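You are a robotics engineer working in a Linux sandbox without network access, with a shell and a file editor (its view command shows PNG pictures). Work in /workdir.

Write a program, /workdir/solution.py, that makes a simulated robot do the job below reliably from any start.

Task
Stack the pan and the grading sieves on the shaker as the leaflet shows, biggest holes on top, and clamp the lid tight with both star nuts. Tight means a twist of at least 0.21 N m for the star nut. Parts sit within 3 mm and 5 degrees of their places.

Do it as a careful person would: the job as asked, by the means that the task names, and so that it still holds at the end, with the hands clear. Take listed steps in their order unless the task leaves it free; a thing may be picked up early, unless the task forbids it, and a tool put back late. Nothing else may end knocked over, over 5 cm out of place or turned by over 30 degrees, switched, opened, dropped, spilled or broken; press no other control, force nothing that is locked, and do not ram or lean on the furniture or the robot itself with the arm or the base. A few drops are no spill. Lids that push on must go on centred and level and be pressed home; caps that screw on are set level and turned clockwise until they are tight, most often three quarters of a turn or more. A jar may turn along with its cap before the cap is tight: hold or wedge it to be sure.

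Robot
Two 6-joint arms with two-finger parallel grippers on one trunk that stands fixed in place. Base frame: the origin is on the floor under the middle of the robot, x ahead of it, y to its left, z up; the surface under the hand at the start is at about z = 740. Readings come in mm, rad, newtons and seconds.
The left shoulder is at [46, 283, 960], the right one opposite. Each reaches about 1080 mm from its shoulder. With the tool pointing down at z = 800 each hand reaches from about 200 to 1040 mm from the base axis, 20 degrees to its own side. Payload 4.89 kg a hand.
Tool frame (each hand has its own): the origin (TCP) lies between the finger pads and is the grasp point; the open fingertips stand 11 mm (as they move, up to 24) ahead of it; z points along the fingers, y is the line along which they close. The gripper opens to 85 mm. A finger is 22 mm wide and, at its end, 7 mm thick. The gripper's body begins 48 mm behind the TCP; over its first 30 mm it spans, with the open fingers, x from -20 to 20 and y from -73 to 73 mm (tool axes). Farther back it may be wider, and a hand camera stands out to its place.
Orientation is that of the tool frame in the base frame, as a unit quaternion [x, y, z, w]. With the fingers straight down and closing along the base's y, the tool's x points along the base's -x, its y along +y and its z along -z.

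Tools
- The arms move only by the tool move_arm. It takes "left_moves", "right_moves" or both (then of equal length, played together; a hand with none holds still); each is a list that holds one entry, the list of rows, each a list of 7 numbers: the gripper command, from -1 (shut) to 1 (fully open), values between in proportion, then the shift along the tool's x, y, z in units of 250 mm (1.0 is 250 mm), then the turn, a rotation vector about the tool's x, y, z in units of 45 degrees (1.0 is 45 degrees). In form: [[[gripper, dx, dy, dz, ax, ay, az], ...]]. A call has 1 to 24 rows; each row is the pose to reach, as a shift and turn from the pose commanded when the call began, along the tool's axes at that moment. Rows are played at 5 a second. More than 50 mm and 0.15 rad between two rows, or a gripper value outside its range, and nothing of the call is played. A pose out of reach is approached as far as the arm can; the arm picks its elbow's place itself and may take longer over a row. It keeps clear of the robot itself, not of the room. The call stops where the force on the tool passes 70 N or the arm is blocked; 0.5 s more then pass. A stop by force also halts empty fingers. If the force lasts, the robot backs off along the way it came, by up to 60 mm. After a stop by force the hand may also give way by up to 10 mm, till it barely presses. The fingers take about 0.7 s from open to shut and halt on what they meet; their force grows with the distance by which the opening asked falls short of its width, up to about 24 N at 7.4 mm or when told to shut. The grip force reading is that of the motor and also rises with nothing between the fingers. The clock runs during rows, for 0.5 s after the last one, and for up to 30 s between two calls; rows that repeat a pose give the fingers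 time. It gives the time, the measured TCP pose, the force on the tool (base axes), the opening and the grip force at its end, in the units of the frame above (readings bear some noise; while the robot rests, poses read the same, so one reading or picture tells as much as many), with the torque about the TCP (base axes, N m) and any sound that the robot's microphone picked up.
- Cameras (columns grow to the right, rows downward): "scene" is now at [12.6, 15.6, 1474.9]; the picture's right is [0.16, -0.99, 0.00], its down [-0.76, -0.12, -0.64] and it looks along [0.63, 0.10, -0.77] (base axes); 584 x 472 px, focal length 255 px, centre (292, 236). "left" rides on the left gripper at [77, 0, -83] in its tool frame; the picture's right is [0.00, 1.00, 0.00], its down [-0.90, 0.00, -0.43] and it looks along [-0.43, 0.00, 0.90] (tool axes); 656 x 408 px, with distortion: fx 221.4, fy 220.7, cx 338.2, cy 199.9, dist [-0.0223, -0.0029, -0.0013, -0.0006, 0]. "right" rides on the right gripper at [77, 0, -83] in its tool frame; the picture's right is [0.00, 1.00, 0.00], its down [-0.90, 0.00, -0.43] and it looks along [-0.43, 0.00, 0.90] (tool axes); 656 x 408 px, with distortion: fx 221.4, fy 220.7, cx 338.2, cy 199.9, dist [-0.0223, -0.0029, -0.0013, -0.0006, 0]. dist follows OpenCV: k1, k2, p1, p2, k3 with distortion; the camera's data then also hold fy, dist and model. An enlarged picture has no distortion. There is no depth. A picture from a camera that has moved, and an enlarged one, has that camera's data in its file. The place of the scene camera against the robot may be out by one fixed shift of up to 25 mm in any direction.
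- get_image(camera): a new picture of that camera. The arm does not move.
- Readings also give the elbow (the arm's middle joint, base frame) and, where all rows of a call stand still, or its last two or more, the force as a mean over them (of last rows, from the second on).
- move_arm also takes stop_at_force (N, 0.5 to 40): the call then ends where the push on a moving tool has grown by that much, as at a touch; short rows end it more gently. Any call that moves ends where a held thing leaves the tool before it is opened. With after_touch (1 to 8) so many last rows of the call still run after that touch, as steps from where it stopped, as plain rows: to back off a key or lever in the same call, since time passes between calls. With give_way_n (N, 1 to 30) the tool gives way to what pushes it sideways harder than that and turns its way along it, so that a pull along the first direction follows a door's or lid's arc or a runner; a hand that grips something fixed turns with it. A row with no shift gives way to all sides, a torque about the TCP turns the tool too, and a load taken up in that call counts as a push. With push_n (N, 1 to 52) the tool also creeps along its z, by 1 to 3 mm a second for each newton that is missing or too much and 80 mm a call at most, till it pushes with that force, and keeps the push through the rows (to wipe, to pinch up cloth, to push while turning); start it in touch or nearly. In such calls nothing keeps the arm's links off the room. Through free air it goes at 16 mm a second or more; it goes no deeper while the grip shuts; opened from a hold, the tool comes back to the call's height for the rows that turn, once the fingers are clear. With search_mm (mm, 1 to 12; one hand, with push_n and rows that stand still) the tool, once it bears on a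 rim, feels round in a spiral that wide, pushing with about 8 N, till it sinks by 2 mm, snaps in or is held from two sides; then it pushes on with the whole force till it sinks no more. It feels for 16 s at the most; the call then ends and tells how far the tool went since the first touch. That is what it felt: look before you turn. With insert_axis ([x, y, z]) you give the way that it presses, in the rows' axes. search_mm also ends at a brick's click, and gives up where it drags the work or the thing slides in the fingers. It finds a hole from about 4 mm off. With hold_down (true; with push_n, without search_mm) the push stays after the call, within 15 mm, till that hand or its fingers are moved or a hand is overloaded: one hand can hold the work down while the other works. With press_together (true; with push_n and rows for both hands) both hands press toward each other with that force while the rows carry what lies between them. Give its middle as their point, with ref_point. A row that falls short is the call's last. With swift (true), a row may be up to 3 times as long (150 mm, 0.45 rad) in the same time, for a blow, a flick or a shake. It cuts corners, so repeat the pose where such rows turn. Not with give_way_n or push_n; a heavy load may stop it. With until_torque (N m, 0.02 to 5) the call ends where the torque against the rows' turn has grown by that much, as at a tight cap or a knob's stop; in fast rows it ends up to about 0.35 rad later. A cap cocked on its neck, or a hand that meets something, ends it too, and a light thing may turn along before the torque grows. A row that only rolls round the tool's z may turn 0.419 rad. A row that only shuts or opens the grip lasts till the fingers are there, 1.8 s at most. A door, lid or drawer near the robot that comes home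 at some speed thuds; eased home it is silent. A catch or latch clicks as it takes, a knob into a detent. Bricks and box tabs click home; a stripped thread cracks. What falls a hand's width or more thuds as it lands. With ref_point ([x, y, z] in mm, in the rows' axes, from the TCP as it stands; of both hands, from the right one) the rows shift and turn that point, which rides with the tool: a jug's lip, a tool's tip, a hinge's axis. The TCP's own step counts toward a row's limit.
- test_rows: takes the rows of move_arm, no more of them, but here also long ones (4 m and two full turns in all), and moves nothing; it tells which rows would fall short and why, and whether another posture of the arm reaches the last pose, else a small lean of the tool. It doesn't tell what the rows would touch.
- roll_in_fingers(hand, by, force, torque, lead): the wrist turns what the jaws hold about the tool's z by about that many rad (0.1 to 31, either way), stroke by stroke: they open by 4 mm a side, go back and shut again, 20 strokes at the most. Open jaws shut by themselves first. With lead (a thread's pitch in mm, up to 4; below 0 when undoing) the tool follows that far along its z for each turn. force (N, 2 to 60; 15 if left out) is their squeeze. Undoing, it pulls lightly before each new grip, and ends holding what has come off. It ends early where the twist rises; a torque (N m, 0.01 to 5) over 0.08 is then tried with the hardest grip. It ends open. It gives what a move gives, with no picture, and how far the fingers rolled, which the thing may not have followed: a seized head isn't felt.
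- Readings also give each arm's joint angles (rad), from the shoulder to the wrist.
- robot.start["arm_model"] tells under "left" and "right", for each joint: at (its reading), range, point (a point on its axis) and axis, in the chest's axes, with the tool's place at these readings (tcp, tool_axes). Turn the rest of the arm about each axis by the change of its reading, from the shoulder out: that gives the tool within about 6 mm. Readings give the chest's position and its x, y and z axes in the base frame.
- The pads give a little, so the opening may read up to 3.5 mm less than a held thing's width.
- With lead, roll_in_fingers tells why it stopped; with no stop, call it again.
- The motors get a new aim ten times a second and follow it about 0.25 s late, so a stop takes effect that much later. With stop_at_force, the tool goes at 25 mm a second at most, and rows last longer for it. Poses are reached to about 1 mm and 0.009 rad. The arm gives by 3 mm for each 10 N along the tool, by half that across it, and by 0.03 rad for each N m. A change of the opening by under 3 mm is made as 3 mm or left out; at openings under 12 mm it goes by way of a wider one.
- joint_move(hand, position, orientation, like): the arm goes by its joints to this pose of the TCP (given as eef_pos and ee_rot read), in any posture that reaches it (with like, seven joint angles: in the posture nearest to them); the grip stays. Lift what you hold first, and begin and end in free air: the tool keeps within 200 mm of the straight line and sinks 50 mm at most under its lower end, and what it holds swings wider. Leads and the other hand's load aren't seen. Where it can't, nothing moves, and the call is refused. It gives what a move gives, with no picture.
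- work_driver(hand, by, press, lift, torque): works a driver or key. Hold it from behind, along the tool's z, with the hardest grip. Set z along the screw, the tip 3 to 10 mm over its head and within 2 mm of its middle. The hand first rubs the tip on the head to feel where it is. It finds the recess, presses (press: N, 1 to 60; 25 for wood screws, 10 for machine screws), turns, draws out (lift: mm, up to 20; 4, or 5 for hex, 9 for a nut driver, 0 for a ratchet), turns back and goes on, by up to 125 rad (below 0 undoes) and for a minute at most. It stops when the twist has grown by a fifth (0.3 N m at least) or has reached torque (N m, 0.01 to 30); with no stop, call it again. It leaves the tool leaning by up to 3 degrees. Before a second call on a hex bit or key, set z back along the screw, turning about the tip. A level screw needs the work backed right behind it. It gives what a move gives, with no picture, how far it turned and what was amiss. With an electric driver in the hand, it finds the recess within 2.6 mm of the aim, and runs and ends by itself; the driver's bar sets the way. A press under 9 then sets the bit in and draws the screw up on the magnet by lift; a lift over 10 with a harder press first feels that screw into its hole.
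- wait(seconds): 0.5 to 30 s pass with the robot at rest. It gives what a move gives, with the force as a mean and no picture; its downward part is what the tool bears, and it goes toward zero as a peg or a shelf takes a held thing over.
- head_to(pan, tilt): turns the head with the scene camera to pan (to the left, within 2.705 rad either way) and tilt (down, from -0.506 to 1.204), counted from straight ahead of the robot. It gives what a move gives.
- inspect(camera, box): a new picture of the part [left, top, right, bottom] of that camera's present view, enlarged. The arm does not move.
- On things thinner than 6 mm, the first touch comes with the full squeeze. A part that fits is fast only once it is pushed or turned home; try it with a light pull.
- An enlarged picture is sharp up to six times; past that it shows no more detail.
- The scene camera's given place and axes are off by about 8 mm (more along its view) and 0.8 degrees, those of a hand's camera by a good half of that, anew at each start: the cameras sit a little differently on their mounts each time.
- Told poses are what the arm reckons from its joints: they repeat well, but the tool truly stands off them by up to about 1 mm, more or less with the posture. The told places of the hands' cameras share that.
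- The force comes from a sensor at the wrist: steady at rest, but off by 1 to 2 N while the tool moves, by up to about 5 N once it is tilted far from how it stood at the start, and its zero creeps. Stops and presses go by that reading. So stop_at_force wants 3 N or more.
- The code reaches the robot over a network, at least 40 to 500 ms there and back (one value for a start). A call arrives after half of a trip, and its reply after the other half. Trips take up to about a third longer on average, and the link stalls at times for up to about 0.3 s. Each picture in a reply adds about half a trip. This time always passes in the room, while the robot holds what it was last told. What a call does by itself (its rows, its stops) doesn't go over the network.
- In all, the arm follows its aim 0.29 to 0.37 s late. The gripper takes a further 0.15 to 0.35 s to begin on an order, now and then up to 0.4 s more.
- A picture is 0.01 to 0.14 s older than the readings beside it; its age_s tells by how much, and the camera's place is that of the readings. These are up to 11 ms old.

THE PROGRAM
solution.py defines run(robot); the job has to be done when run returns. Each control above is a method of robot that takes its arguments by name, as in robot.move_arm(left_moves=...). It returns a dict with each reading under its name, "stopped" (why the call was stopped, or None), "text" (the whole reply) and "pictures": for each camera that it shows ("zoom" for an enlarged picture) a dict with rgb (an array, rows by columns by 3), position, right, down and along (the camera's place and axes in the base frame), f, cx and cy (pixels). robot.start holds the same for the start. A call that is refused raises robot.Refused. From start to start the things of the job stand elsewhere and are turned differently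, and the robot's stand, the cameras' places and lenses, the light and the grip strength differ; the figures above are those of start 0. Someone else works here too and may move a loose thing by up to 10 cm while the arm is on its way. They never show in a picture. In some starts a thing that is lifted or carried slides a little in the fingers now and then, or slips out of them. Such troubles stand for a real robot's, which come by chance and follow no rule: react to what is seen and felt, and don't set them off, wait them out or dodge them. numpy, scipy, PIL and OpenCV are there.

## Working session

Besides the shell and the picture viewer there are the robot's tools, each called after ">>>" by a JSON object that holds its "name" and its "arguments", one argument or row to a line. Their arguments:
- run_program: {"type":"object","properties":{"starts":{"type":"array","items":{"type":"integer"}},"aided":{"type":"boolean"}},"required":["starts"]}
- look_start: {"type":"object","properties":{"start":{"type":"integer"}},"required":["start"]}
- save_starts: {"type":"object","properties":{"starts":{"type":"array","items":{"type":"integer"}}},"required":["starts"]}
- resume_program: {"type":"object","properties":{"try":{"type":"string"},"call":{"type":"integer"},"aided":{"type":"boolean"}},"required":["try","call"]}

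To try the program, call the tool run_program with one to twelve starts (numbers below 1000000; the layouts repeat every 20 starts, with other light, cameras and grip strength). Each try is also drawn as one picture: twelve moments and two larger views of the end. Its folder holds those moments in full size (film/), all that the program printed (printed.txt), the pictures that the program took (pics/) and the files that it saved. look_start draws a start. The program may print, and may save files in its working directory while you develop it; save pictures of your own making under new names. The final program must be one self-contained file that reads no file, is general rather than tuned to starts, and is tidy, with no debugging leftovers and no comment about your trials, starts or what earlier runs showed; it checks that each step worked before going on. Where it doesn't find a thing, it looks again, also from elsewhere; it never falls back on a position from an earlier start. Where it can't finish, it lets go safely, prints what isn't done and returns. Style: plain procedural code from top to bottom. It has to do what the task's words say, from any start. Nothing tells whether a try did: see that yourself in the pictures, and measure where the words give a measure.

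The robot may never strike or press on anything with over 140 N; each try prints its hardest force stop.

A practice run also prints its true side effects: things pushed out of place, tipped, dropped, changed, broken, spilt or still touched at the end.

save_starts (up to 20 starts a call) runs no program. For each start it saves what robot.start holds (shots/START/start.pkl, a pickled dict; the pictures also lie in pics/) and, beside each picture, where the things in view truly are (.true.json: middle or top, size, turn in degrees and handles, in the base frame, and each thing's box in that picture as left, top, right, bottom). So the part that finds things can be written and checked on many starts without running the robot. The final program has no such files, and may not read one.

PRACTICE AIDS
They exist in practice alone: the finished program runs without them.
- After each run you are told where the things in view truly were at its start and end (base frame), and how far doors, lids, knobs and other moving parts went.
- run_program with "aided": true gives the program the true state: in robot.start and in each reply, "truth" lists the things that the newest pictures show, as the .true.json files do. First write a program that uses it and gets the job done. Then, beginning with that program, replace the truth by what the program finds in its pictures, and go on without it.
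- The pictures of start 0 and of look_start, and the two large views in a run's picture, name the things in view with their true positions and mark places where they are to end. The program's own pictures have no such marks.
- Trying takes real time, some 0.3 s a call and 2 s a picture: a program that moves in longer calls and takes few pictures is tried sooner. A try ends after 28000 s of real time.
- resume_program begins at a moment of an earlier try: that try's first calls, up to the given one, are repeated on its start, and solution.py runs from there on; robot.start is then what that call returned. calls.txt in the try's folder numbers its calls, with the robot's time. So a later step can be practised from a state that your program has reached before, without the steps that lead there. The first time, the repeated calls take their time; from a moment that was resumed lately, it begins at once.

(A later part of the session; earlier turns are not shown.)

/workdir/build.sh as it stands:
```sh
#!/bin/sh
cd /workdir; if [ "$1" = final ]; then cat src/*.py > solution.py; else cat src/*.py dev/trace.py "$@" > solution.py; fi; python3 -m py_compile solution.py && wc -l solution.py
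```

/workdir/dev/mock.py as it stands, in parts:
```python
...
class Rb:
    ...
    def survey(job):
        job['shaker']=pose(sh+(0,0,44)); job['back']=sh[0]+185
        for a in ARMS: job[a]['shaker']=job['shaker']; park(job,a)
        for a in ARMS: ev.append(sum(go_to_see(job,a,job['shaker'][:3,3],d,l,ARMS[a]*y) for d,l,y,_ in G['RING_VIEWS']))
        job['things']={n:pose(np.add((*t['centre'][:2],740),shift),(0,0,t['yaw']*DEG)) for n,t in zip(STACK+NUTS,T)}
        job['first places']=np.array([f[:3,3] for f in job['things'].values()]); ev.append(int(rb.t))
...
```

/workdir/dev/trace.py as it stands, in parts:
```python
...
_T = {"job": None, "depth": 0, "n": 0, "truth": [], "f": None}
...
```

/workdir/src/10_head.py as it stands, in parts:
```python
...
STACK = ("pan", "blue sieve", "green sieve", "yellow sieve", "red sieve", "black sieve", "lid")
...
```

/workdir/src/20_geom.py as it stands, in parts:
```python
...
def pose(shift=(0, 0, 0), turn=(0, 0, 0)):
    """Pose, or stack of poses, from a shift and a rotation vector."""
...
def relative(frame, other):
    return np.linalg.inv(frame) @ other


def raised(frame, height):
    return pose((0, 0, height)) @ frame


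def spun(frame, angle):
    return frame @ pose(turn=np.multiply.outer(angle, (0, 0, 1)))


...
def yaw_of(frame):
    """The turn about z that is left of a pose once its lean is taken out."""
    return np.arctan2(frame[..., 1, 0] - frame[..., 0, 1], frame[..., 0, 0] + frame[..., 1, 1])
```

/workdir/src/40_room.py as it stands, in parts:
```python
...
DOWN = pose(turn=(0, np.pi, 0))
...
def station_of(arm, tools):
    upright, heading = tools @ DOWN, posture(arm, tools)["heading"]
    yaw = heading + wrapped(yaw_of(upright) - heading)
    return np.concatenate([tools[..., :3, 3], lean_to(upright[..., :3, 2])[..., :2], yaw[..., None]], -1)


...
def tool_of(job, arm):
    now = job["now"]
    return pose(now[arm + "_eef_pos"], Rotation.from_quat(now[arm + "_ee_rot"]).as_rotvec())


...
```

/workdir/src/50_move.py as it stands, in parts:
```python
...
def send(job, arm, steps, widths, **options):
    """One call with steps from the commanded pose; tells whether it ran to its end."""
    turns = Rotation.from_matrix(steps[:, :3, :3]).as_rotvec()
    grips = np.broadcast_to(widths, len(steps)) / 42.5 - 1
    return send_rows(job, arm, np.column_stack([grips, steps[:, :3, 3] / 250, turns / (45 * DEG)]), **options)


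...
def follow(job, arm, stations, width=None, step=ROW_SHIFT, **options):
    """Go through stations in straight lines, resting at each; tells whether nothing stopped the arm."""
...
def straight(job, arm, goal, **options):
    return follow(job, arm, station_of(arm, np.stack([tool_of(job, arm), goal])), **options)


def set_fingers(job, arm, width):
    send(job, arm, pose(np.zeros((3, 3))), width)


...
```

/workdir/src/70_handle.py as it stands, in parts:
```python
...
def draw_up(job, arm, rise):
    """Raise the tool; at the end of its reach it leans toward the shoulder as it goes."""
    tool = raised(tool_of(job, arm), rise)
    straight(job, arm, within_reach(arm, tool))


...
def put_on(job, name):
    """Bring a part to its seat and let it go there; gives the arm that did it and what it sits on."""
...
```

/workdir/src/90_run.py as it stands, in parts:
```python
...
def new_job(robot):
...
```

View /tmp/a.png

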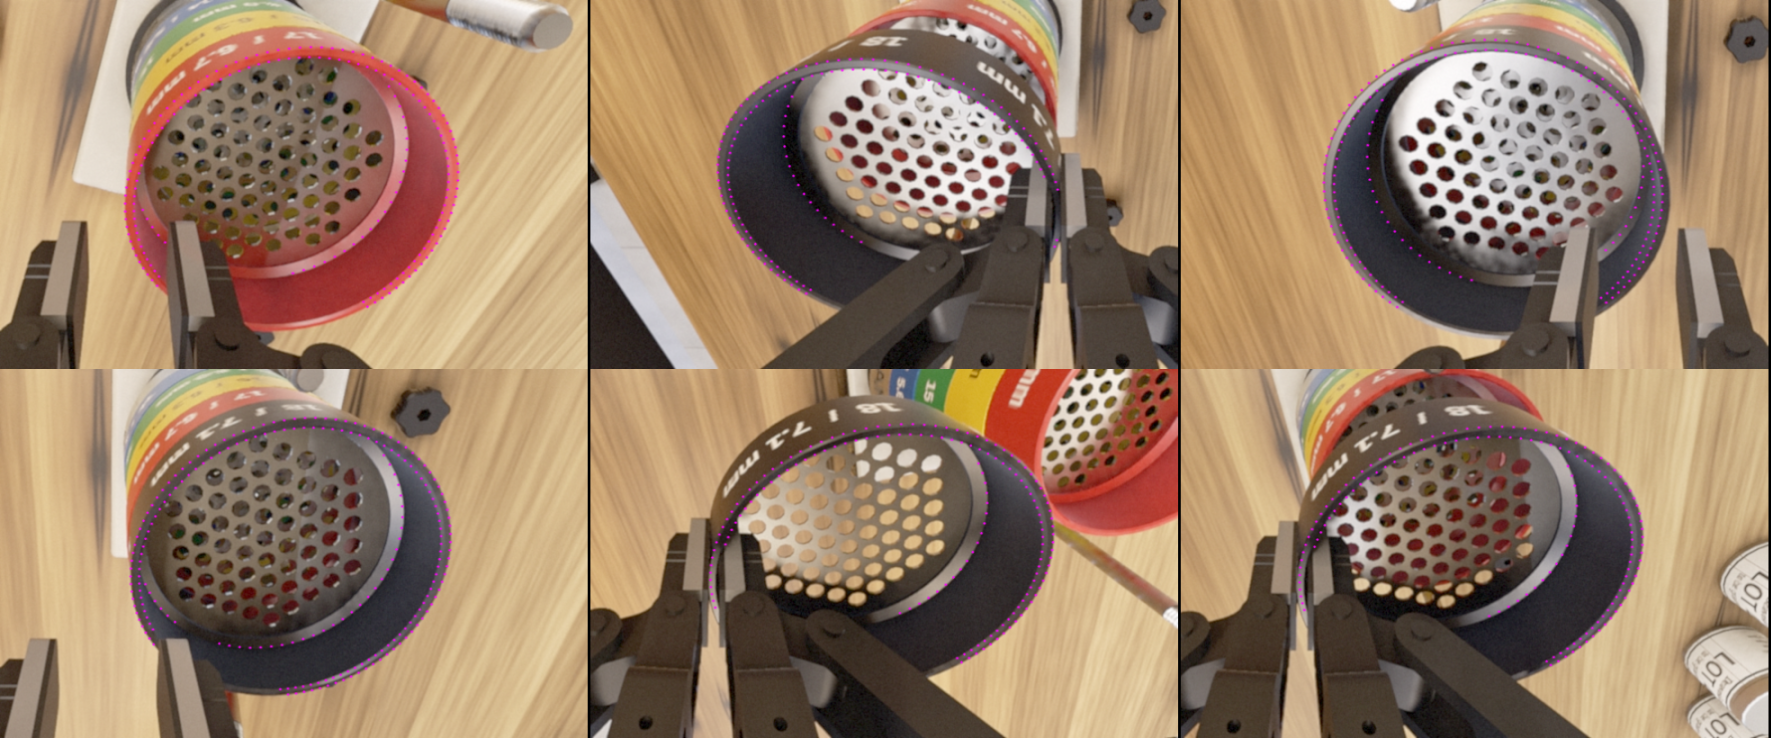

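```bash
cd /workdir; cat > dev/jumps.py <<'E'
import sys,json,glob,numpy as np
for d in sorted(sum([glob.glob(f'/workdir/runs/{a}*') for a in sys.argv[1:]],[])):
    prev=None; out=[]
    for l in open(d+'/log.jsonl'):
        e=json.loads(l); T=[t for t in e['r'].get('truth') or [] if t['name'] in('catch pan','grading sieve')]
        if prev and T:
            for p in prev:
                if p['centre'][2] in (801,829,857,885,913,941) and p['tilt']==0:
                    t=min(T,key=lambda t:np.linalg.norm(np.subtract(t['centre'],p['centre'])))
                    dd=np.subtract(t['centre'],p['centre']); dy=(t['yaw']-p['yaw']+180)%360-180
                    if (np.linalg.norm(dd)>1.9 or abs(dy)>2 or t['tilt']>1) and np.linalg.norm(dd)<20:
                        kw=e['kw']; r=np.array((kw.get('left_moves') or kw.get('right_moves') or [[[0]*7]])[0])[-1]
                        out.append('#%d[g%.0f dz%.0f] L%d d%s y%d t%d'%(e['n'],(r[0]+1)*42.5,r[3]*250,(p['centre'][2]-801)/28,dd.astype(int).tolist(),dy,t['tilt']))
        if T: prev=T
    print(d.split('/')[-1],len(out),'; '.join(out[:9]))
E
python3 dev/jumps.py 011 012 013; python3 - <<'E'
import json
for r,ns in(('013_start7',(137,138)),('013_start5',(62,63))):
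  for l in open(f'/workdir/runs/{r}/log.jsonl'):
    e=json.loads(l)
    if e['n'] in ns: print(e['n'],[x for x in e['r']['text'].split('\n') if not x.startswith(('left','chest','head','truth'))], [(t['centre'],t['foot_top_z'],t['tilt']) for t in e['r']['truth'] if t['name']=='catch pan'])
E
```

```text
011_start0 2 #96[g0 dz12] L1 d[0, 1, 0] y4 t0; #112[g0 dz18] L5 d[0, 1, -17] y0 t1
012_start1 1 #105[g0 dz17] L4 d[0, 0, -17] y0 t0
012_start11 1 #91[g22 dz0] L1 d[0, -1, 0] y-3 t0
012_start3 3 #78[g0 dz18] L3 d[0, 0, -18] y0 t1; #79[g0 dz11] L1 d[-2, 0, 0] y0 t0; #96[g0 dz11] L2 d[2, 0, 0] y0 t0
012_start4 2 #62[g0 dz18] L2 d[0, -1, -17] y0 t0; #96[g0 dz0] L2 d[0, 2, 1] y7 t0
013_start10 0 
013_start12 1 #61[g0 dz18] L2 d[0, 0, -18] y1 t1
013_start13 11 #94[g0 dz17] L4 d[0, 0, -17] y0 t1; #126[g0 dz18] L5 d[1, 0, -18] y0 t1; #127[g0 dz11] L0 d[-1, 0, 0] y8 t0; #127[g0 dz11] L1 d[0, -1, 0] y10 t0; #127[g0 dz11] L2 d[0, -2, 0] y6 t0; #127[g0 dz11] L3 d[0, -1, 0] y8 t0; #143[g0 dz11] L0 d[1, 0, 2] y-2 t1; #143[g0 dz11] L1 d[0, 1, 2] y-10 t1; #143[g0 dz11] L2 d[-1, 3, 3] y-7 t1
013_start14 1 #94[g0 dz18] L4 d[-1, 0, -17] y0 t1
013_start2 0 
013_start3 3 #77[g0 dz18] L3 d[-1, 0, -17] y0 t0; #111[g0 dz17] L5 d[-1, 0, -17] y0 t0; #112[g0 dz12] L3 d[-2, 0, 0] y0 t0
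013_start4 2 #62[g0 dz18] L2 d[0, 1, -18] y0 t1; #78[g0 dz17] L3 d[-1, 0, -17] y1 t0
013_start5 0 
013_start6 1 #126[g0 dz11] L3 d[-2, 1, 0] y0 t0
013_start7 5 #138[g22 dz0] L0 d[-7, -3, 5] y-3 t6; #138[g22 dz0] L1 d[-4, -2, 5] y13 t6; #138[g22 dz0] L2 d[-1, -1, 5] y1 t6; #138[g22 dz0] L3 d[2, 0, 4] y0 t6; #138[g22 dz0] L4 d[4, 1, 4] y-4 t6
013_start8 2 #80[g0 dz12] L0 d[0, 1, 0] y-4 t0; #80[g0 dz12] L1 d[0, 0, 0] y3 t0
013_start9 0 
137 ['time_s: 281.6', 'right_eef_pos: [720.6, 40.1, 960.1]', 'right_ee_rot: [0.708, 0.706, 0.003, 0.004]', 'right_ft_force: [0.4, -0.2, 1.0]', 'right_mean force: [0.27, -0.32, 1.02]', 'right_ft_torque: [0.02, 0.05, -0.02]', 'right_width: 3.5', 'right_finger_force: 28.5', 'right_joint angles: [0.443, 0.796, 0.0, 0.918, 1.724, 1.578, 2.014]', 'right_elbow: [331.1, -284.1, 1256.9]', "right joints allow a turn about the tool's z of: [1.047, -5.061]"] [([670.0, 40.0, 801.0], [784.0, 819.0], 0)]
138 ['time_s: 284.2', 'right_eef_pos: [721.3, 39.7, 963.5]', 'right_ee_rot: [0.707, 0.707, 0.004, 0.005]', 'right_ft_force: [0.3, -0.2, 0.4]', 'right_mean force: [0.28, -0.14, 0.67]', 'right_ft_torque: [0.02, 0.02, -0.01]', 'right_width: 21.9', 'right_finger_force: 0.1', 'right_joint angles: [0.443, 0.796, 0.0, 0.911, 1.716, 1.578, 2.014]', 'right_elbow: [330.9, -283.9, 1258.0]', "right joints allow a turn about the tool's z of: [1.047, -5.061]"] [([663.0, 37.0, 806.0], [782.0, 829.0], 6)]
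62 ['time_s: 121.5', 'right_eef_pos: [621.8, 26.7, 823.1]', 'right_ee_rot: [0.608, 0.794, -0.007, 0.005]', 'right_ft_force: [1.5, 1.7, -1.9]', 'right_ft_torque: [-0.18, 0.06, -0.02]', 'right_width: 3.6', 'right_finger_force: 16.9', 'right_joint angles: [0.489, 0.717, 0.0, 1.431, 2.142, 1.585, 1.796]', 'right_elbow: [302.9, -283.1, 1280.0]', "right joints allow a turn about the tool's z of: [1.222, -4.712]", "stopped in row 7 (right hand): the force on the tool changed by as much as was asked; the commanded pose now lies on the row's line, as far along as the tool got"] [([670.0, 40.0, 804.0], [787.0, 822.0], 1)]
63 ['time_s: 123.5', 'right_eef_pos: [621.8, 26.7, 823.4]', 'right_ee_rot: [0.608, 0.794, -0.007, 0.005]', 'right_ft_force: [0.1, 1.3, 0.4]', 'right_mean force: [0.36, 1.18, 0.01]', 'right_ft_torque: [-0.19, 0.01, -0.01]', 'right_width: 22.0', 'right_finger_force: 0.0', 'right_joint angles: [0.489, 0.717, 0.0, 1.431, 2.142, 1.585, 1.796]', 'right_elbow: [302.9, -283.1, 1280.0]', "right joints allow a turn about the tool's z of: [1.222, -4.712]"] [([669.0, 40.0, 792.0], [775.0, 809.0], 0)]
```

```bash
cd /workdir; cat > dev/x_cycle.py <<'E'

def _stack(job):
    sh = job["shaker"][:2, 3]
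    T = [t for t in job["now"].get("truth") or [] if t["name"] in ("catch pan", "grading sieve") and np.linalg.norm(t["centre"][:2] - sh) < 40]
    return [(*t["centre"], t["yaw"], t["tilt"]) for t in T]
def _cycles(job, arm, name, count, f):
    rng = np.random.default_rng(int(abs(job["shaker"][0, 3]) * 1000))
    tool = tool_of(job, arm); sh = job[arm]["shaker"]; lev = STACK.index(name)
    yaw = yaw_of(tool @ DOWN); nominal = spun(pose(sh[:3, 3] + (0, 0, 28 * lev + 35)), yaw) @ DOWN
    side = np.sign(relative(nominal, tool)[1, 3]); nominal = nominal @ pose((0, 50.2 * side, 0))
    for k in range(count):
        rec = {"lev": lev, "d": float(rng.choice([0, 1.0])), "h": float(rng.choice([-1.5, 1.5, 4]))}
        def note(key): rec[key] = (_stack(job), job["now"][arm + "_ft_force"], bool(job["now"]["stopped"]), _T["n"], job["now"][arm + "_eef_pos"])
        straight(job, arm, nominal); note("start")
        send(job, arm, pose(np.zeros((1, 3))), 0); note("close")
        a = rng.uniform(0, 7); aim = pose(rec["d"] * np.array([np.cos(a), np.sin(a), 0])) @ nominal
        follow(job, arm, station_of(arm, np.stack([tool_of(job, arm), raised(nominal, 10), raised(aim, 10)])), step=6); note("lift")
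        straight(job, arm, raised(aim, rec["h"]), step=2.2, stop_at_force=4); note("down")
        set_fingers(job, arm, 22); note("open")
        f.write(_json.dumps(rec, default=lambda o: o.tolist()) + "\n"); f.flush()
        S = _stack(job)
        if any(abs(s[2] - 801 - 28 * i) > 1 for i, s in enumerate(S)):
            print("bad", lev, k, rec["d"], rec["h"], S[0], S[-1])
            if S[0][2] < 799 or any(abs(s[2] - 801 - 28 * i) > 2 for i, s in enumerate(S[:-1])): return False
    draw_up(job, arm, 45)
    return True
def _run(robot):
    job = new_job(robot); survey(job); f = open("cycles.jsonl", "w")
    for name, count in zip(STACK, (35, 0, 25, 0, 0, 30)):
        arm, _ = put_on(job, name)
        if count and not _cycles(job, arm, name, count, f): return
        job["done"].append(name); del job["things"][name]
E
./build.sh dev/x_cycle.py
```

```text
1394 solution.py
```

>>> {"name": "run_program", "arguments": {
  "starts": [15,16,17,18,19,20,22,26],
  "aided": true
}}

```text
start 15: the program crashed; ended at 790 s after 411 calls; force stops 1, the hardest at 70 N; side effects: none; picture: runs/014_start15/film.png
truly, at the start (base frame, mm): catch pan middle [526.0, -464.0, 757.0], turned 50.0 degrees; grading sieve middle [545.0, 253.0, 757.0], turned 88.0 degrees; grading sieve middle [580.0, -218.0, 757.0], turned 99.0 degrees; grading sieve middle [625.0, 420.0, 757.0], turned 90.0 degrees; grading sieve middle [826.0, -302.0, 757.0], turned 21.0 degrees; grading sieve middle [876.0, -94.0, 757.0], turned 117.0 degrees; clamp lid middle [743.0, 240.0, 760.0], turned -1.0 degrees; star nut middle [524.0, -26.0, 750.0], turned 140.0 degrees; star nut middle [752.0, -169.0, 750.0], turned 127.0 degrees
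truly, at the end (base frame, mm): catch pan middle [663.0, -3.0, 801.0], turned 117.0 degrees; grading sieve middle [664.0, -4.0, 832.0], turned 62.0 degrees; grading sieve middle [580.0, -218.0, 757.0], turned 99.0 degrees; grading sieve middle [625.0, 420.0, 757.0], turned 90.0 degrees; grading sieve middle [826.0, -302.0, 757.0], turned 21.0 degrees; grading sieve middle [876.0, -94.0, 757.0], turned 117.0 degrees; clamp lid middle [743.0, 240.0, 760.0], turned -1.0 degrees; star nut middle [524.0, -26.0, 750.0], turned 140.0 degrees; star nut middle [752.0, -169.0, 750.0], turned 127.0 degrees
Traceback (most recent call last):
  File "solution.py", line 1362, in run
    _run(_Log(robot)); print("real %.0f s, cpu %.0f s" % (_time.time() - t, _time.process_time()))
    ~~~~^^^^^^^^^^^^^
  File "solution.py", line 1392, in _run
    arm, _ = put_on(job, name)
             ~~~~~~^^^^^^^^^^^
  File "solution.py", line 1338, in g
    try: r = f(*a, **k)
             ~^^^^^^^^^
  File "solution.py", line 1109, in put_on
    raise RuntimeError(f"the {name} does not go into its place")
RuntimeError: the blue sieve does not go into its place

start 16: the program crashed; ended at 1096 s after 473 calls; force stops 0; side effects: none; picture: runs/014_start16/film.png
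truly, at the start (base frame, mm): catch pan middle [532.0, -294.0, 757.0], turned -141.0 degrees; grading sieve middle [731.0, 161.0, 757.0], turned -13.0 degrees; grading sieve middle [432.0, -47.0, 757.0], turned -9.0 degrees; grading sieve middle [440.0, 263.0, 757.0], turned 17.0 degrees; grading sieve middle [692.0, -343.0, 757.0], turned 136.0 degrees; grading sieve middle [483.0, 99.0, 757.0], turned -22.0 degrees; clamp lid middle [720.0, 328.0, 760.0], turned -4.0 degrees; star nut middle [702.0, -224.0, 750.0], turned -119.0 degrees; star nut middle [806.0, -105.0, 750.0], turned 119.0 degrees
truly, at the end (base frame, mm): catch pan middle [621.0, -51.0, 805.0], turned 162.0 degrees; grading sieve middle [480.0, -170.0, 757.0], turned -16.0 degrees; grading sieve middle [432.0, -47.0, 757.0], turned -9.0 degrees; grading sieve middle [440.0, 263.0, 757.0], turned 17.0 degrees; grading sieve middle [692.0, -343.0, 757.0], turned 136.0 degrees; grading sieve middle [483.0, 99.0, 757.0], turned -22.0 degrees; star nut middle [702.0, -224.0, 750.0], turned -119.0 degrees; star nut middle [806.0, -105.0, 750.0], turned 119.0 degrees
0 (621.0, -51.0, 805.0, 162.0, 12) (621.0, -51.0, 805.0, 162.0, 12)
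bad 0 15 0.0 1.5 (621.0, -51.0, 805.0, 162.0, 12) (621.0, -51.0, 805.0, 162.0, 12)
bad 0 16 0.0 1.5 (621.0, -51.0, 805.0, 162.0, 12) (621.0, -51.0, 805.0, 162.0, 12)
bad 0 17 1.0 4.0 (621.0, -51.0, 805.0, 162.0, 12) (621.0, -51.0, 805.0, 162.0, 12)
bad 0 18 1.0 4.0 (621.0, -51.0, 805.0, 162.0, 12) (621.0, -51.0, 805.0, 162.0, 12)
bad 0 19 0.0 1.5 (621.0, -51.0, 805.0, 162.0, 12) (621.0, -51.0, 805.0, 162.0, 12)
bad 0 20 1.0 1.5 (621.0, -51.0, 805.0, 162.0, 12) (621.0, -51.0, 805.0, 162.0, 12)
bad 0 21 0.0 1.5 (621.0, -51.0, 805.0, 162.0, 12) (621.0, -51.0, 805.0, 162.0, 12)
bad 0 22 1.0 -1.5 (621.0, -51.0, 805.0, 162.0, 12) (621.0, -51.0, 805.0, 162.0, 12)
bad 0 23 0.0 1.5 (621.0, -51.0, 805.0, 162.0, 12) (621.0, -51.0, 805.0, 162.0, 12)
bad 0 24 1.0 -1.5 (621.0, -51.0, 805.0, 162.0, 12) (621.0, -51.0, 805.0, 162.0, 12)
bad 0 25 1.0 4.0 (621.0, -51.0, 805.0, 162.0, 12) (621.0, -51.0, 805.0, 162.0, 12)
bad 0 26 0.0 -1.5 (621.0, -51.0, 805.0, 162.0, 12) (621.0, -51.0, 805.0, 162.0, 12)
bad 0 27 1.0 -1.5 (621.0, -51.0, 805.0, 162.0, 12) (621.0, -51.0, 805.0, 162.0, 12)
bad 0 28 1.0 4.0 (621.0, -51.0, 805.0, 162.0, 12) (621.0, -51.0, 805.0, 162.0, 12)
bad 0 29 1.0 1.5 (621.0, -51.0, 805.0, 162.0, 12) (621.0, -51.0, 805.0, 162.0, 12)
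bad 0 30 1.0 1.5 (621.0, -51.0, 805.0, 162.0, 12) (621.0, -51.0, 805.0, 162.0, 12)
bad 0 31 1.0 -1.5 (621.0, -51.0, 805.0, 162.0, 12) (621.0, -51.0, 805.0, 162.0, 12)
bad 0 32 1.0 -1.5 (621.0, -51.0, 805.0, 162.0, 12) (621.0, -51.0, 805.0, 162.0, 12)
bad 0 33 0.0 4.0 (621.0, -51.0, 805.0, 162.0, 12) (621.0, -51.0, 805.0, 162.0, 12)
bad 0 34 0.0 4.0 (621.0, -51.0, 805.0, 162.0, 12) (621.0, -51.0, 805.0, 162.0, 12)
Traceback (most recent call last):
  File "solution.py", line 1362, in run
    _run(_Log(robot)); print("real %.0f s, cpu %.0f s" % (_time.time() - t, _time.process_time()))
    ~~~~^^^^^^^^^^^^^
  File "solution.py", line 1392, in _run
    arm, _ = put_on(job, name)
             ~~~~~~^^^^^^^^^^^
  File "solution.py", line 1338, in g
    try: r = f(*a, **k)
             ~^^^^^^^^^
  File "solution.py", line 1109, in put_on
    raise RuntimeError(f"the {name} does not go into its place")
RuntimeError: the blue sieve does not go into its place

start 17: the program crashed; ended at 999 s after 457 calls; force stops 32, the hardest at 140 N; side effects: none; picture: runs/014_start17/film.png
truly, at the start (base frame, mm): catch pan middle [420.0, -290.0, 757.0], turned -86.0 degrees; grading sieve middle [728.0, 231.0, 757.0], turned 40.0 degrees; grading sieve middle [424.0, -89.0, 757.0], turned -121.0 degrees; grading sieve middle [533.0, 415.0, 757.0], turned -174.0 degrees; grading sieve middle [623.0, -307.0, 757.0], turned -155.0 degrees; grading sieve middle [537.0, 229.0, 757.0], turned 30.0 degrees; clamp lid middle [710.0, 408.0, 760.0], turned -31.0 degrees; star nut middle [805.0, 29.0, 750.0], turned 68.0 degrees; star nut middle [760.0, -69.0, 750.0], turned -26.0 degrees
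truly, at the end (base frame, mm): catch pan middle [629.0, 43.0, 803.0], turned -42.0 degrees; grading sieve middle [421.0, -257.0, 757.0], turned 3.0 degrees; grading sieve middle [424.0, -89.0, 757.0], turned -121.0 degrees; grading sieve middle [533.0, 415.0, 757.0], turned -174.0 degrees; grading sieve middle [623.0, -307.0, 757.0], turned -155.0 degrees; grading sieve middle [537.0, 229.0, 757.0], turned 30.0 degrees; clamp lid middle [710.0, 408.0, 760.0], turned -31.0 degrees; star nut middle [805.0, 29.0, 750.0], turned 68.0 degrees; star nut middle [760.0, -69.0, 750.0], turned -26.0 degrees
 (629.0, 43.0, 803.0, -42.0, 9) (629.0, 43.0, 803.0, -42.0, 9)
bad 0 14 0.0 1.5 (629.0, 43.0, 803.0, -42.0, 9) (629.0, 43.0, 803.0, -42.0, 9)
bad 0 15 0.0 4.0 (629.0, 43.0, 803.0, -42.0, 9) (629.0, 43.0, 803.0, -42.0, 9)
bad 0 16 1.0 -1.5 (629.0, 43.0, 803.0, -42.0, 9) (629.0, 43.0, 803.0, -42.0, 9)
bad 0 17 1.0 1.5 (629.0, 43.0, 803.0, -42.0, 9) (629.0, 43.0, 803.0, -42.0, 9)
bad 0 18 0.0 -1.5 (629.0, 43.0, 803.0, -42.0, 9) (629.0, 43.0, 803.0, -42.0, 9)
bad 0 19 1.0 1.5 (629.0, 43.0, 803.0, -42.0, 9) (629.0, 43.0, 803.0, -42.0, 9)
bad 0 20 0.0 -1.5 (629.0, 43.0, 803.0, -42.0, 9) (629.0, 43.0, 803.0, -42.0, 9)
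bad 0 21 0.0 -1.5 (629.0, 43.0, 803.0, -42.0, 9) (629.0, 43.0, 803.0, -42.0, 9)
bad 0 22 0.0 -1.5 (629.0, 43.0, 803.0, -42.0, 9) (629.0, 43.0, 803.0, -42.0, 9)
bad 0 23 0.0 -1.5 (629.0, 43.0, 803.0, -42.0, 9) (629.0, 43.0, 803.0, -42.0, 9)
bad 0 24 0.0 -1.5 (629.0, 43.0, 803.0, -42.0, 9) (629.0, 43.0, 803.0, -42.0, 9)
bad 0 25 1.0 1.5 (629.0, 43.0, 803.0, -42.0, 9) (629.0, 43.0, 803.0, -42.0, 9)
bad 0 26 1.0 -1.5 (629.0, 43.0, 803.0, -42.0, 9) (629.0, 43.0, 803.0, -42.0, 9)
bad 0 27 1.0 4.0 (629.0, 43.0, 803.0, -42.0, 9) (629.0, 43.0, 803.0, -42.0, 9)
bad 0 28 1.0 1.5 (629.0, 43.0, 803.0, -42.0, 9) (629.0, 43.0, 803.0, -42.0, 9)
bad 0 29 1.0 -1.5 (629.0, 43.0, 803.0, -42.0, 9) (629.0, 43.0, 803.0, -42.0, 9)
bad 0 30 1.0 -1.5 (629.0, 43.0, 803.0, -42.0, 9) (629.0, 43.0, 803.0, -42.0, 9)
bad 0 31 0.0 -1.5 (629.0, 43.0, 803.0, -42.0, 9) (629.0, 43.0, 803.0, -42.0, 9)
bad 0 32 0.0 -1.5 (629.0, 43.0, 803.0, -42.0, 9) (629.0, 43.0, 803.0, -42.0, 9)
bad 0 33 0.0 1.5 (629.0, 43.0, 803.0, -42.0, 9) (629.0, 43.0, 803.0, -42.0, 9)
bad 0 34 1.0 1.5 (629.0, 43.0, 803.0, -42.0, 9) (629.0, 43.0, 803.0, -42.0, 9)
Traceback (most recent call last):
  File "solution.py", line 1362, in run
    _run(_Log(robot)); print("real %.0f s, cpu %.0f s" % (_time.time() - t, _time.process_time()))
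    ~~~~^^^^^^^^^^^^^
  File "solution.py", line 1392, in _run
    arm, _ = put_on(job, name)
             ~~~~~~^^^^^^^^^^^
  File "solution.py", line 1338, in g
    try: r = f(*a, **k)
             ~^^^^^^^^^
  File "solution.py", line 1109, in put_on
    raise RuntimeError(f"the {name} does not go into its place")
RuntimeError: the blue sieve does not go into its place

start 18: the program crashed; ended at 954 s after 435 calls; force stops 0; side effects: none; picture: runs/014_start18/film.png
truly, at the start (base frame, mm): catch pan middle [684.0, -277.0, 757.0], turned -82.0 degrees; grading sieve middle [784.0, 294.0, 757.0], turned 90.0 degrees; grading sieve middle [545.0, -124.0, 757.0], turned -13.0 degrees; grading sieve middle [600.0, 469.0, 757.0], turned -169.0 degrees; grading sieve middle [831.0, -172.0, 757.0], turned -117.0 degrees; grading sieve middle [552.0, 212.0, 757.0], turned 46.0 degrees; clamp lid middle [810.0, 456.0, 760.0], turned -154.0 degrees; star nut middle [860.0, -30.0, 750.0], turned 0.0 degrees; star nut middle [598.0, 33.0, 750.0], turned -53.0 degrees
truly, at the end (base frame, mm): catch pan middle [712.0, 94.0, 805.0], turned -18.0 degrees; grading sieve middle [659.0, -252.0, 757.0], turned 47.0 degrees; grading sieve middle [545.0, -124.0, 757.0], turned -13.0 degrees; grading sieve middle [600.0, 469.0, 757.0], turned -169.0 degrees; grading sieve middle [831.0, -172.0, 757.0], turned -117.0 degrees; grading sieve middle [552.0, 212.0, 757.0], turned 46.0 degrees; clamp lid middle [810.0, 456.0, 760.0], turned -154.0 degrees; star nut middle [860.0, -30.0, 750.0], turned 0.0 degrees; star nut middle [598.0, 33.0, 750.0], turned -53.0 degrees
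12.0, 94.0, 805.0, -18.0, 12)
bad 0 14 1.0 1.5 (712.0, 94.0, 805.0, -18.0, 12) (712.0, 94.0, 805.0, -18.0, 12)
bad 0 15 1.0 1.5 (712.0, 94.0, 805.0, -18.0, 12) (712.0, 94.0, 805.0, -18.0, 12)
bad 0 16 0.0 4.0 (712.0, 94.0, 805.0, -18.0, 12) (712.0, 94.0, 805.0, -18.0, 12)
bad 0 17 0.0 1.5 (712.0, 94.0, 805.0, -18.0, 12) (712.0, 94.0, 805.0, -18.0, 12)
bad 0 18 1.0 1.5 (712.0, 94.0, 805.0, -18.0, 12) (712.0, 94.0, 805.0, -18.0, 12)
bad 0 19 1.0 4.0 (712.0, 94.0, 805.0, -18.0, 12) (712.0, 94.0, 805.0, -18.0, 12)
bad 0 20 0.0 4.0 (712.0, 94.0, 805.0, -18.0, 12) (712.0, 94.0, 805.0, -18.0, 12)
bad 0 21 0.0 4.0 (712.0, 94.0, 805.0, -18.0, 12) (712.0, 94.0, 805.0, -18.0, 12)
bad 0 22 1.0 1.5 (712.0, 94.0, 805.0, -18.0, 12) (712.0, 94.0, 805.0, -18.0, 12)
bad 0 23 0.0 4.0 (712.0, 94.0, 805.0, -18.0, 12) (712.0, 94.0, 805.0, -18.0, 12)
bad 0 24 0.0 -1.5 (712.0, 94.0, 805.0, -18.0, 12) (712.0, 94.0, 805.0, -18.0, 12)
bad 0 25 0.0 4.0 (712.0, 94.0, 805.0, -18.0, 12) (712.0, 94.0, 805.0, -18.0, 12)
bad 0 26 1.0 1.5 (712.0, 94.0, 805.0, -18.0, 12) (712.0, 94.0, 805.0, -18.0, 12)
bad 0 27 0.0 -1.5 (712.0, 94.0, 805.0, -18.0, 12) (712.0, 94.0, 805.0, -18.0, 12)
bad 0 28 0.0 4.0 (712.0, 94.0, 805.0, -18.0, 12) (712.0, 94.0, 805.0, -18.0, 12)
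bad 0 29 0.0 4.0 (712.0, 94.0, 805.0, -18.0, 12) (712.0, 94.0, 805.0, -18.0, 12)
bad 0 30 0.0 1.5 (712.0, 94.0, 805.0, -18.0, 12) (712.0, 94.0, 805.0, -18.0, 12)
bad 0 31 1.0 4.0 (712.0, 94.0, 805.0, -18.0, 12) (712.0, 94.0, 805.0, -18.0, 12)
bad 0 32 0.0 -1.5 (712.0, 94.0, 805.0, -18.0, 12) (712.0, 94.0, 805.0, -18.0, 12)
bad 0 33 1.0 1.5 (712.0, 94.0, 805.0, -18.0, 12) (712.0, 94.0, 805.0, -18.0, 12)
bad 0 34 0.0 1.5 (712.0, 94.0, 805.0, -18.0, 12) (712.0, 94.0, 805.0, -18.0, 12)
Traceback (most recent call last):
  File "solution.py", line 1362, in run
    _run(_Log(robot)); print("real %.0f s, cpu %.0f s" % (_time.time() - t, _time.process_time()))
    ~~~~^^^^^^^^^^^^^
  File "solution.py", line 1392, in _run
    arm, _ = put_on(job, name)
             ~~~~~~^^^^^^^^^^^
  File "solution.py", line 1338, in g
    try: r = f(*a, **k)
             ~^^^^^^^^^
  File "solution.py", line 1109, in put_on
    raise RuntimeError(f"the {name} does not go into its place")
RuntimeError: the blue sieve does not go into its place

start 19: the program crashed; ended at 1044 s after 474 calls; force stops 0; side effects: none; picture: runs/014_start19/film.png
truly, at the start (base frame, mm): catch pan middle [673.0, -327.0, 757.0], turned -94.0 degrees; grading sieve middle [700.0, 219.0, 757.0], turned 171.0 degrees; grading sieve middle [820.0, 3.0, 757.0], turned -144.0 degrees; grading sieve middle [460.0, 461.0, 757.0], turned -99.0 degrees; grading sieve middle [357.0, -130.0, 757.0], turned -70.0 degrees; grading sieve middle [392.0, 172.0, 757.0], turned -51.0 degrees; clamp lid middle [728.0, 398.0, 760.0], turned 167.0 degrees; star nut middle [427.0, 24.0, 750.0], turned -22.0 degrees; star nut middle [520.0, -163.0, 750.0], turned -139.0 degrees
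truly, at the end (base frame, mm): catch pan middle [616.0, 48.0, 804.0], turned -23.0 degrees; grading sieve middle [473.0, -72.0, 757.0], turned -141.0 degrees; grading sieve middle [820.0, 3.0, 757.0], turned -144.0 degrees; grading sieve middle [357.0, -130.0, 757.0], turned -70.0 degrees; grading sieve middle [392.0, 172.0, 757.0], turned -51.0 degrees; clamp lid middle [728.0, 398.0, 760.0], turned 167.0 degrees; star nut middle [427.0, 24.0, 750.0], turned -22.0 degrees; star nut middle [456.0, -202.0, 750.0], turned -141.0 degrees
 804.0, -23.0, 10)
bad 0 14 0.0 4.0 (616.0, 48.0, 804.0, -23.0, 10) (616.0, 48.0, 804.0, -23.0, 10)
bad 0 15 0.0 4.0 (616.0, 48.0, 804.0, -23.0, 10) (616.0, 48.0, 804.0, -23.0, 10)
bad 0 16 0.0 -1.5 (616.0, 48.0, 804.0, -23.0, 10) (616.0, 48.0, 804.0, -23.0, 10)
bad 0 17 0.0 -1.5 (616.0, 48.0, 804.0, -23.0, 10) (616.0, 48.0, 804.0, -23.0, 10)
bad 0 18 1.0 -1.5 (616.0, 48.0, 804.0, -23.0, 10) (616.0, 48.0, 804.0, -23.0, 10)
bad 0 19 0.0 -1.5 (616.0, 48.0, 804.0, -23.0, 10) (616.0, 48.0, 804.0, -23.0, 10)
bad 0 20 0.0 -1.5 (616.0, 48.0, 804.0, -23.0, 10) (616.0, 48.0, 804.0, -23.0, 10)
bad 0 21 0.0 -1.5 (616.0, 48.0, 804.0, -23.0, 10) (616.0, 48.0, 804.0, -23.0, 10)
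bad 0 22 0.0 -1.5 (616.0, 48.0, 804.0, -23.0, 10) (616.0, 48.0, 804.0, -23.0, 10)
bad 0 23 1.0 -1.5 (616.0, 48.0, 804.0, -23.0, 10) (616.0, 48.0, 804.0, -23.0, 10)
bad 0 24 0.0 4.0 (616.0, 48.0, 804.0, -23.0, 10) (616.0, 48.0, 804.0, -23.0, 10)
bad 0 25 1.0 -1.5 (616.0, 48.0, 804.0, -23.0, 10) (616.0, 48.0, 804.0, -23.0, 10)
bad 0 26 1.0 -1.5 (616.0, 48.0, 804.0, -23.0, 10) (616.0, 48.0, 804.0, -23.0, 10)
bad 0 27 0.0 -1.5 (616.0, 48.0, 804.0, -23.0, 10) (616.0, 48.0, 804.0, -23.0, 10)
bad 0 28 1.0 -1.5 (616.0, 48.0, 804.0, -23.0, 10) (616.0, 48.0, 804.0, -23.0, 10)
bad 0 29 0.0 1.5 (616.0, 48.0, 804.0, -23.0, 10) (616.0, 48.0, 804.0, -23.0, 10)
bad 0 30 1.0 -1.5 (616.0, 48.0, 804.0, -23.0, 10) (616.0, 48.0, 804.0, -23.0, 10)
bad 0 31 0.0 4.0 (616.0, 48.0, 804.0, -23.0, 10) (616.0, 48.0, 804.0, -23.0, 10)
bad 0 32 0.0 1.5 (616.0, 48.0, 804.0, -23.0, 10) (616.0, 48.0, 804.0, -23.0, 10)
bad 0 33 0.0 -1.5 (616.0, 48.0, 804.0, -23.0, 10) (616.0, 48.0, 804.0, -23.0, 10)
bad 0 34 0.0 1.5 (616.0, 48.0, 804.0, -23.0, 10) (616.0, 48.0, 804.0, -23.0, 10)
Traceback (most recent call last):
  File "solution.py", line 1362, in run
    _run(_Log(robot)); print("real %.0f s, cpu %.0f s" % (_time.time() - t, _time.process_time()))
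    ~~~~^^^^^^^^^^^^^
  File "solution.py", line 1392, in _run
    arm, _ = put_on(job, name)
             ~~~~~~^^^^^^^^^^^
  File "solution.py", line 1338, in g
    try: r = f(*a, **k)
             ~^^^^^^^^^
  File "solution.py", line 1109, in put_on
    raise RuntimeError(f"the {name} does not go into its place")
RuntimeError: the blue sieve does not go into its place

start 20: the program crashed; ended at 856 s after 409 calls; force stops 0; side effects: none; picture: runs/014_start20/film.png
truly, at the start (base frame, mm): catch pan middle [525.0, -284.0, 757.0], turned 66.0 degrees; grading sieve middle [818.0, 119.0, 757.0], turned 83.0 degrees; grading sieve middle [563.0, -63.0, 757.0], turned 108.0 degrees; grading sieve middle [378.0, 386.0, 757.0], turned 173.0 degrees; grading sieve middle [732.0, -218.0, 757.0], turned 21.0 degrees; grading sieve middle [506.0, 179.0, 757.0], turned 75.0 degrees; clamp lid middle [723.0, 331.0, 760.0], turned -17.0 degrees; star nut middle [809.0, -45.0, 750.0], turned -9.0 degrees; star nut middle [827.0, 9.0, 750.0], turned -97.0 degrees
truly, at the end (base frame, mm): catch pan middle [665.0, 86.0, 801.0], turned 131.0 degrees; grading sieve middle [520.0, -213.0, 757.0], turned -65.0 degrees; grading sieve middle [563.0, -63.0, 757.0], turned 108.0 degrees; grading sieve middle [732.0, -218.0, 757.0], turned 21.0 degrees; grading sieve middle [506.0, 179.0, 757.0], turned 75.0 degrees; clamp lid middle [723.0, 331.0, 760.0], turned -17.0 degrees; star nut middle [809.0, -45.0, 750.0], turned -9.0 degrees; star nut middle [827.0, 9.0, 750.0], turned -97.0 degrees
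bad 0 0 1.0 4.0 (658.0, 100.0, 807.0, 136.0, 8) (658.0, 100.0, 807.0, 136.0, 8)
bad 0 1 1.0 1.5 (672.0, 81.0, 805.0, 117.0, 11) (672.0, 81.0, 805.0, 117.0, 11)
Traceback (most recent call last):
  File "solution.py", line 1362, in run
    _run(_Log(robot)); print("real %.0f s, cpu %.0f s" % (_time.time() - t, _time.process_time()))
    ~~~~^^^^^^^^^^^^^
  File "solution.py", line 1392, in _run
    arm, _ = put_on(job, name)
             ~~~~~~^^^^^^^^^^^
  File "solution.py", line 1338, in g
    try: r = f(*a, **k)
             ~^^^^^^^^^
  File "solution.py", line 1109, in put_on
    raise RuntimeError(f"the {name} does not go into its place")
RuntimeError: the blue sieve does not go into its place

start 22: the program ran to its end; ended at 1072 s after 584 calls; force stops 0; side effects: none; picture: runs/014_start22/film.png
truly, at the start (base frame, mm): catch pan middle [606.0, -312.0, 757.0], turned -173.0 degrees; grading sieve middle [902.0, 135.0, 757.0], turned -131.0 degrees; grading sieve middle [816.0, -169.0, 757.0], turned 73.0 degrees; grading sieve middle [614.0, 317.0, 757.0], turned -155.0 degrees; grading sieve middle [897.0, -331.0, 757.0], turned 74.0 degrees; grading sieve middle [580.0, 175.0, 757.0], turned 174.0 degrees; clamp lid middle [839.0, 457.0, 760.0], turned -140.0 degrees; star nut middle [764.0, 226.0, 750.0], turned 123.0 degrees; star nut middle [609.0, 81.0, 750.0], turned 85.0 degrees
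truly, at the end (base frame, mm): catch pan middle [769.0, 40.0, 801.0], turned 134.0 degrees; grading sieve middle [769.0, 41.0, 829.0], turned -71.0 degrees; grading sieve middle [769.0, 41.0, 857.0], turned 86.0 degrees; grading sieve middle [769.0, 41.0, 885.0], turned -170.0 degrees; grading sieve middle [769.0, 41.0, 913.0], turned 134.0 degrees; grading sieve middle [768.0, 41.0, 941.0], turned 150.0 degrees; clamp lid middle [839.0, 457.0, 760.0], turned -140.0 degrees; star nut middle [764.0, 226.0, 750.0], turned 123.0 degrees; star nut middle [609.0, 81.0, 750.0], turned 85.0 degrees
bad 0 0 1.0 4.0 (774.0, 31.0, 806.0, 119.0, 7) (774.0, 31.0, 806.0, 119.0, 7)
bad 0 29 1.0 1.5 (773.0, 40.0, 806.0, 135.0, 5) (773.0, 40.0, 806.0, 135.0, 5)
real 1678 s, cpu 23 s

start 26: the program crashed; ended at 341 s after 145 calls; force stops 0; side effects: none; picture: runs/014_start26/film.png
truly, at the start (base frame, mm): catch pan middle [480.0, -463.0, 757.0], turned -91.0 degrees; grading sieve middle [472.0, -63.0, 757.0], turned 77.0 degrees; grading sieve middle [494.0, -209.0, 757.0], turned -161.0 degrees; grading sieve middle [631.0, 327.0, 757.0], turned 174.0 degrees; grading sieve middle [802.0, -396.0, 757.0], turned 67.0 degrees; grading sieve middle [508.0, 84.0, 757.0], turned -82.0 degrees; clamp lid middle [772.0, 171.0, 760.0], turned 79.0 degrees; star nut middle [797.0, -277.0, 750.0], turned -1.0 degrees; star nut middle [625.0, -309.0, 750.0], turned 128.0 degrees
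truly, at the end (base frame, mm): catch pan middle [671.0, -61.0, 804.0], turned -29.0 degrees; grading sieve middle [472.0, -63.0, 757.0], turned 77.0 degrees; grading sieve middle [494.0, -209.0, 757.0], turned -161.0 degrees; grading sieve middle [631.0, 327.0, 757.0], turned 174.0 degrees; grading sieve middle [802.0, -396.0, 757.0], turned 67.0 degrees; grading sieve middle [508.0, 84.0, 757.0], turned -82.0 degrees; clamp lid middle [772.0, 171.0, 760.0], turned 79.0 degrees; star nut middle [797.0, -277.0, 750.0], turned -1.0 degrees; star nut middle [625.0, -309.0, 750.0], turned 128.0 degrees; leaflet middle [987.0, 279.0, 873.0], turned -89.0 degrees
Traceback (most recent call last):
  File "solution.py", line 1362, in run
    _run(_Log(robot)); print("real %.0f s, cpu %.0f s" % (_time.time() - t, _time.process_time()))
    ~~~~^^^^^^^^^^^^^
  File "solution.py", line 1392, in _run
    arm, _ = put_on(job, name)
             ~~~~~~^^^^^^^^^^^
  File "solution.py", line 1338, in g
    try: r = f(*a, **k)
             ~^^^^^^^^^
  File "solution.py", line 1087, in put_on
    arm = pick(job, name)
  File "solution.py", line 966, in pick
    raise RuntimeError(f"the hand cannot get to the {name}")
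RuntimeError: the hand cannot get to the pan
```

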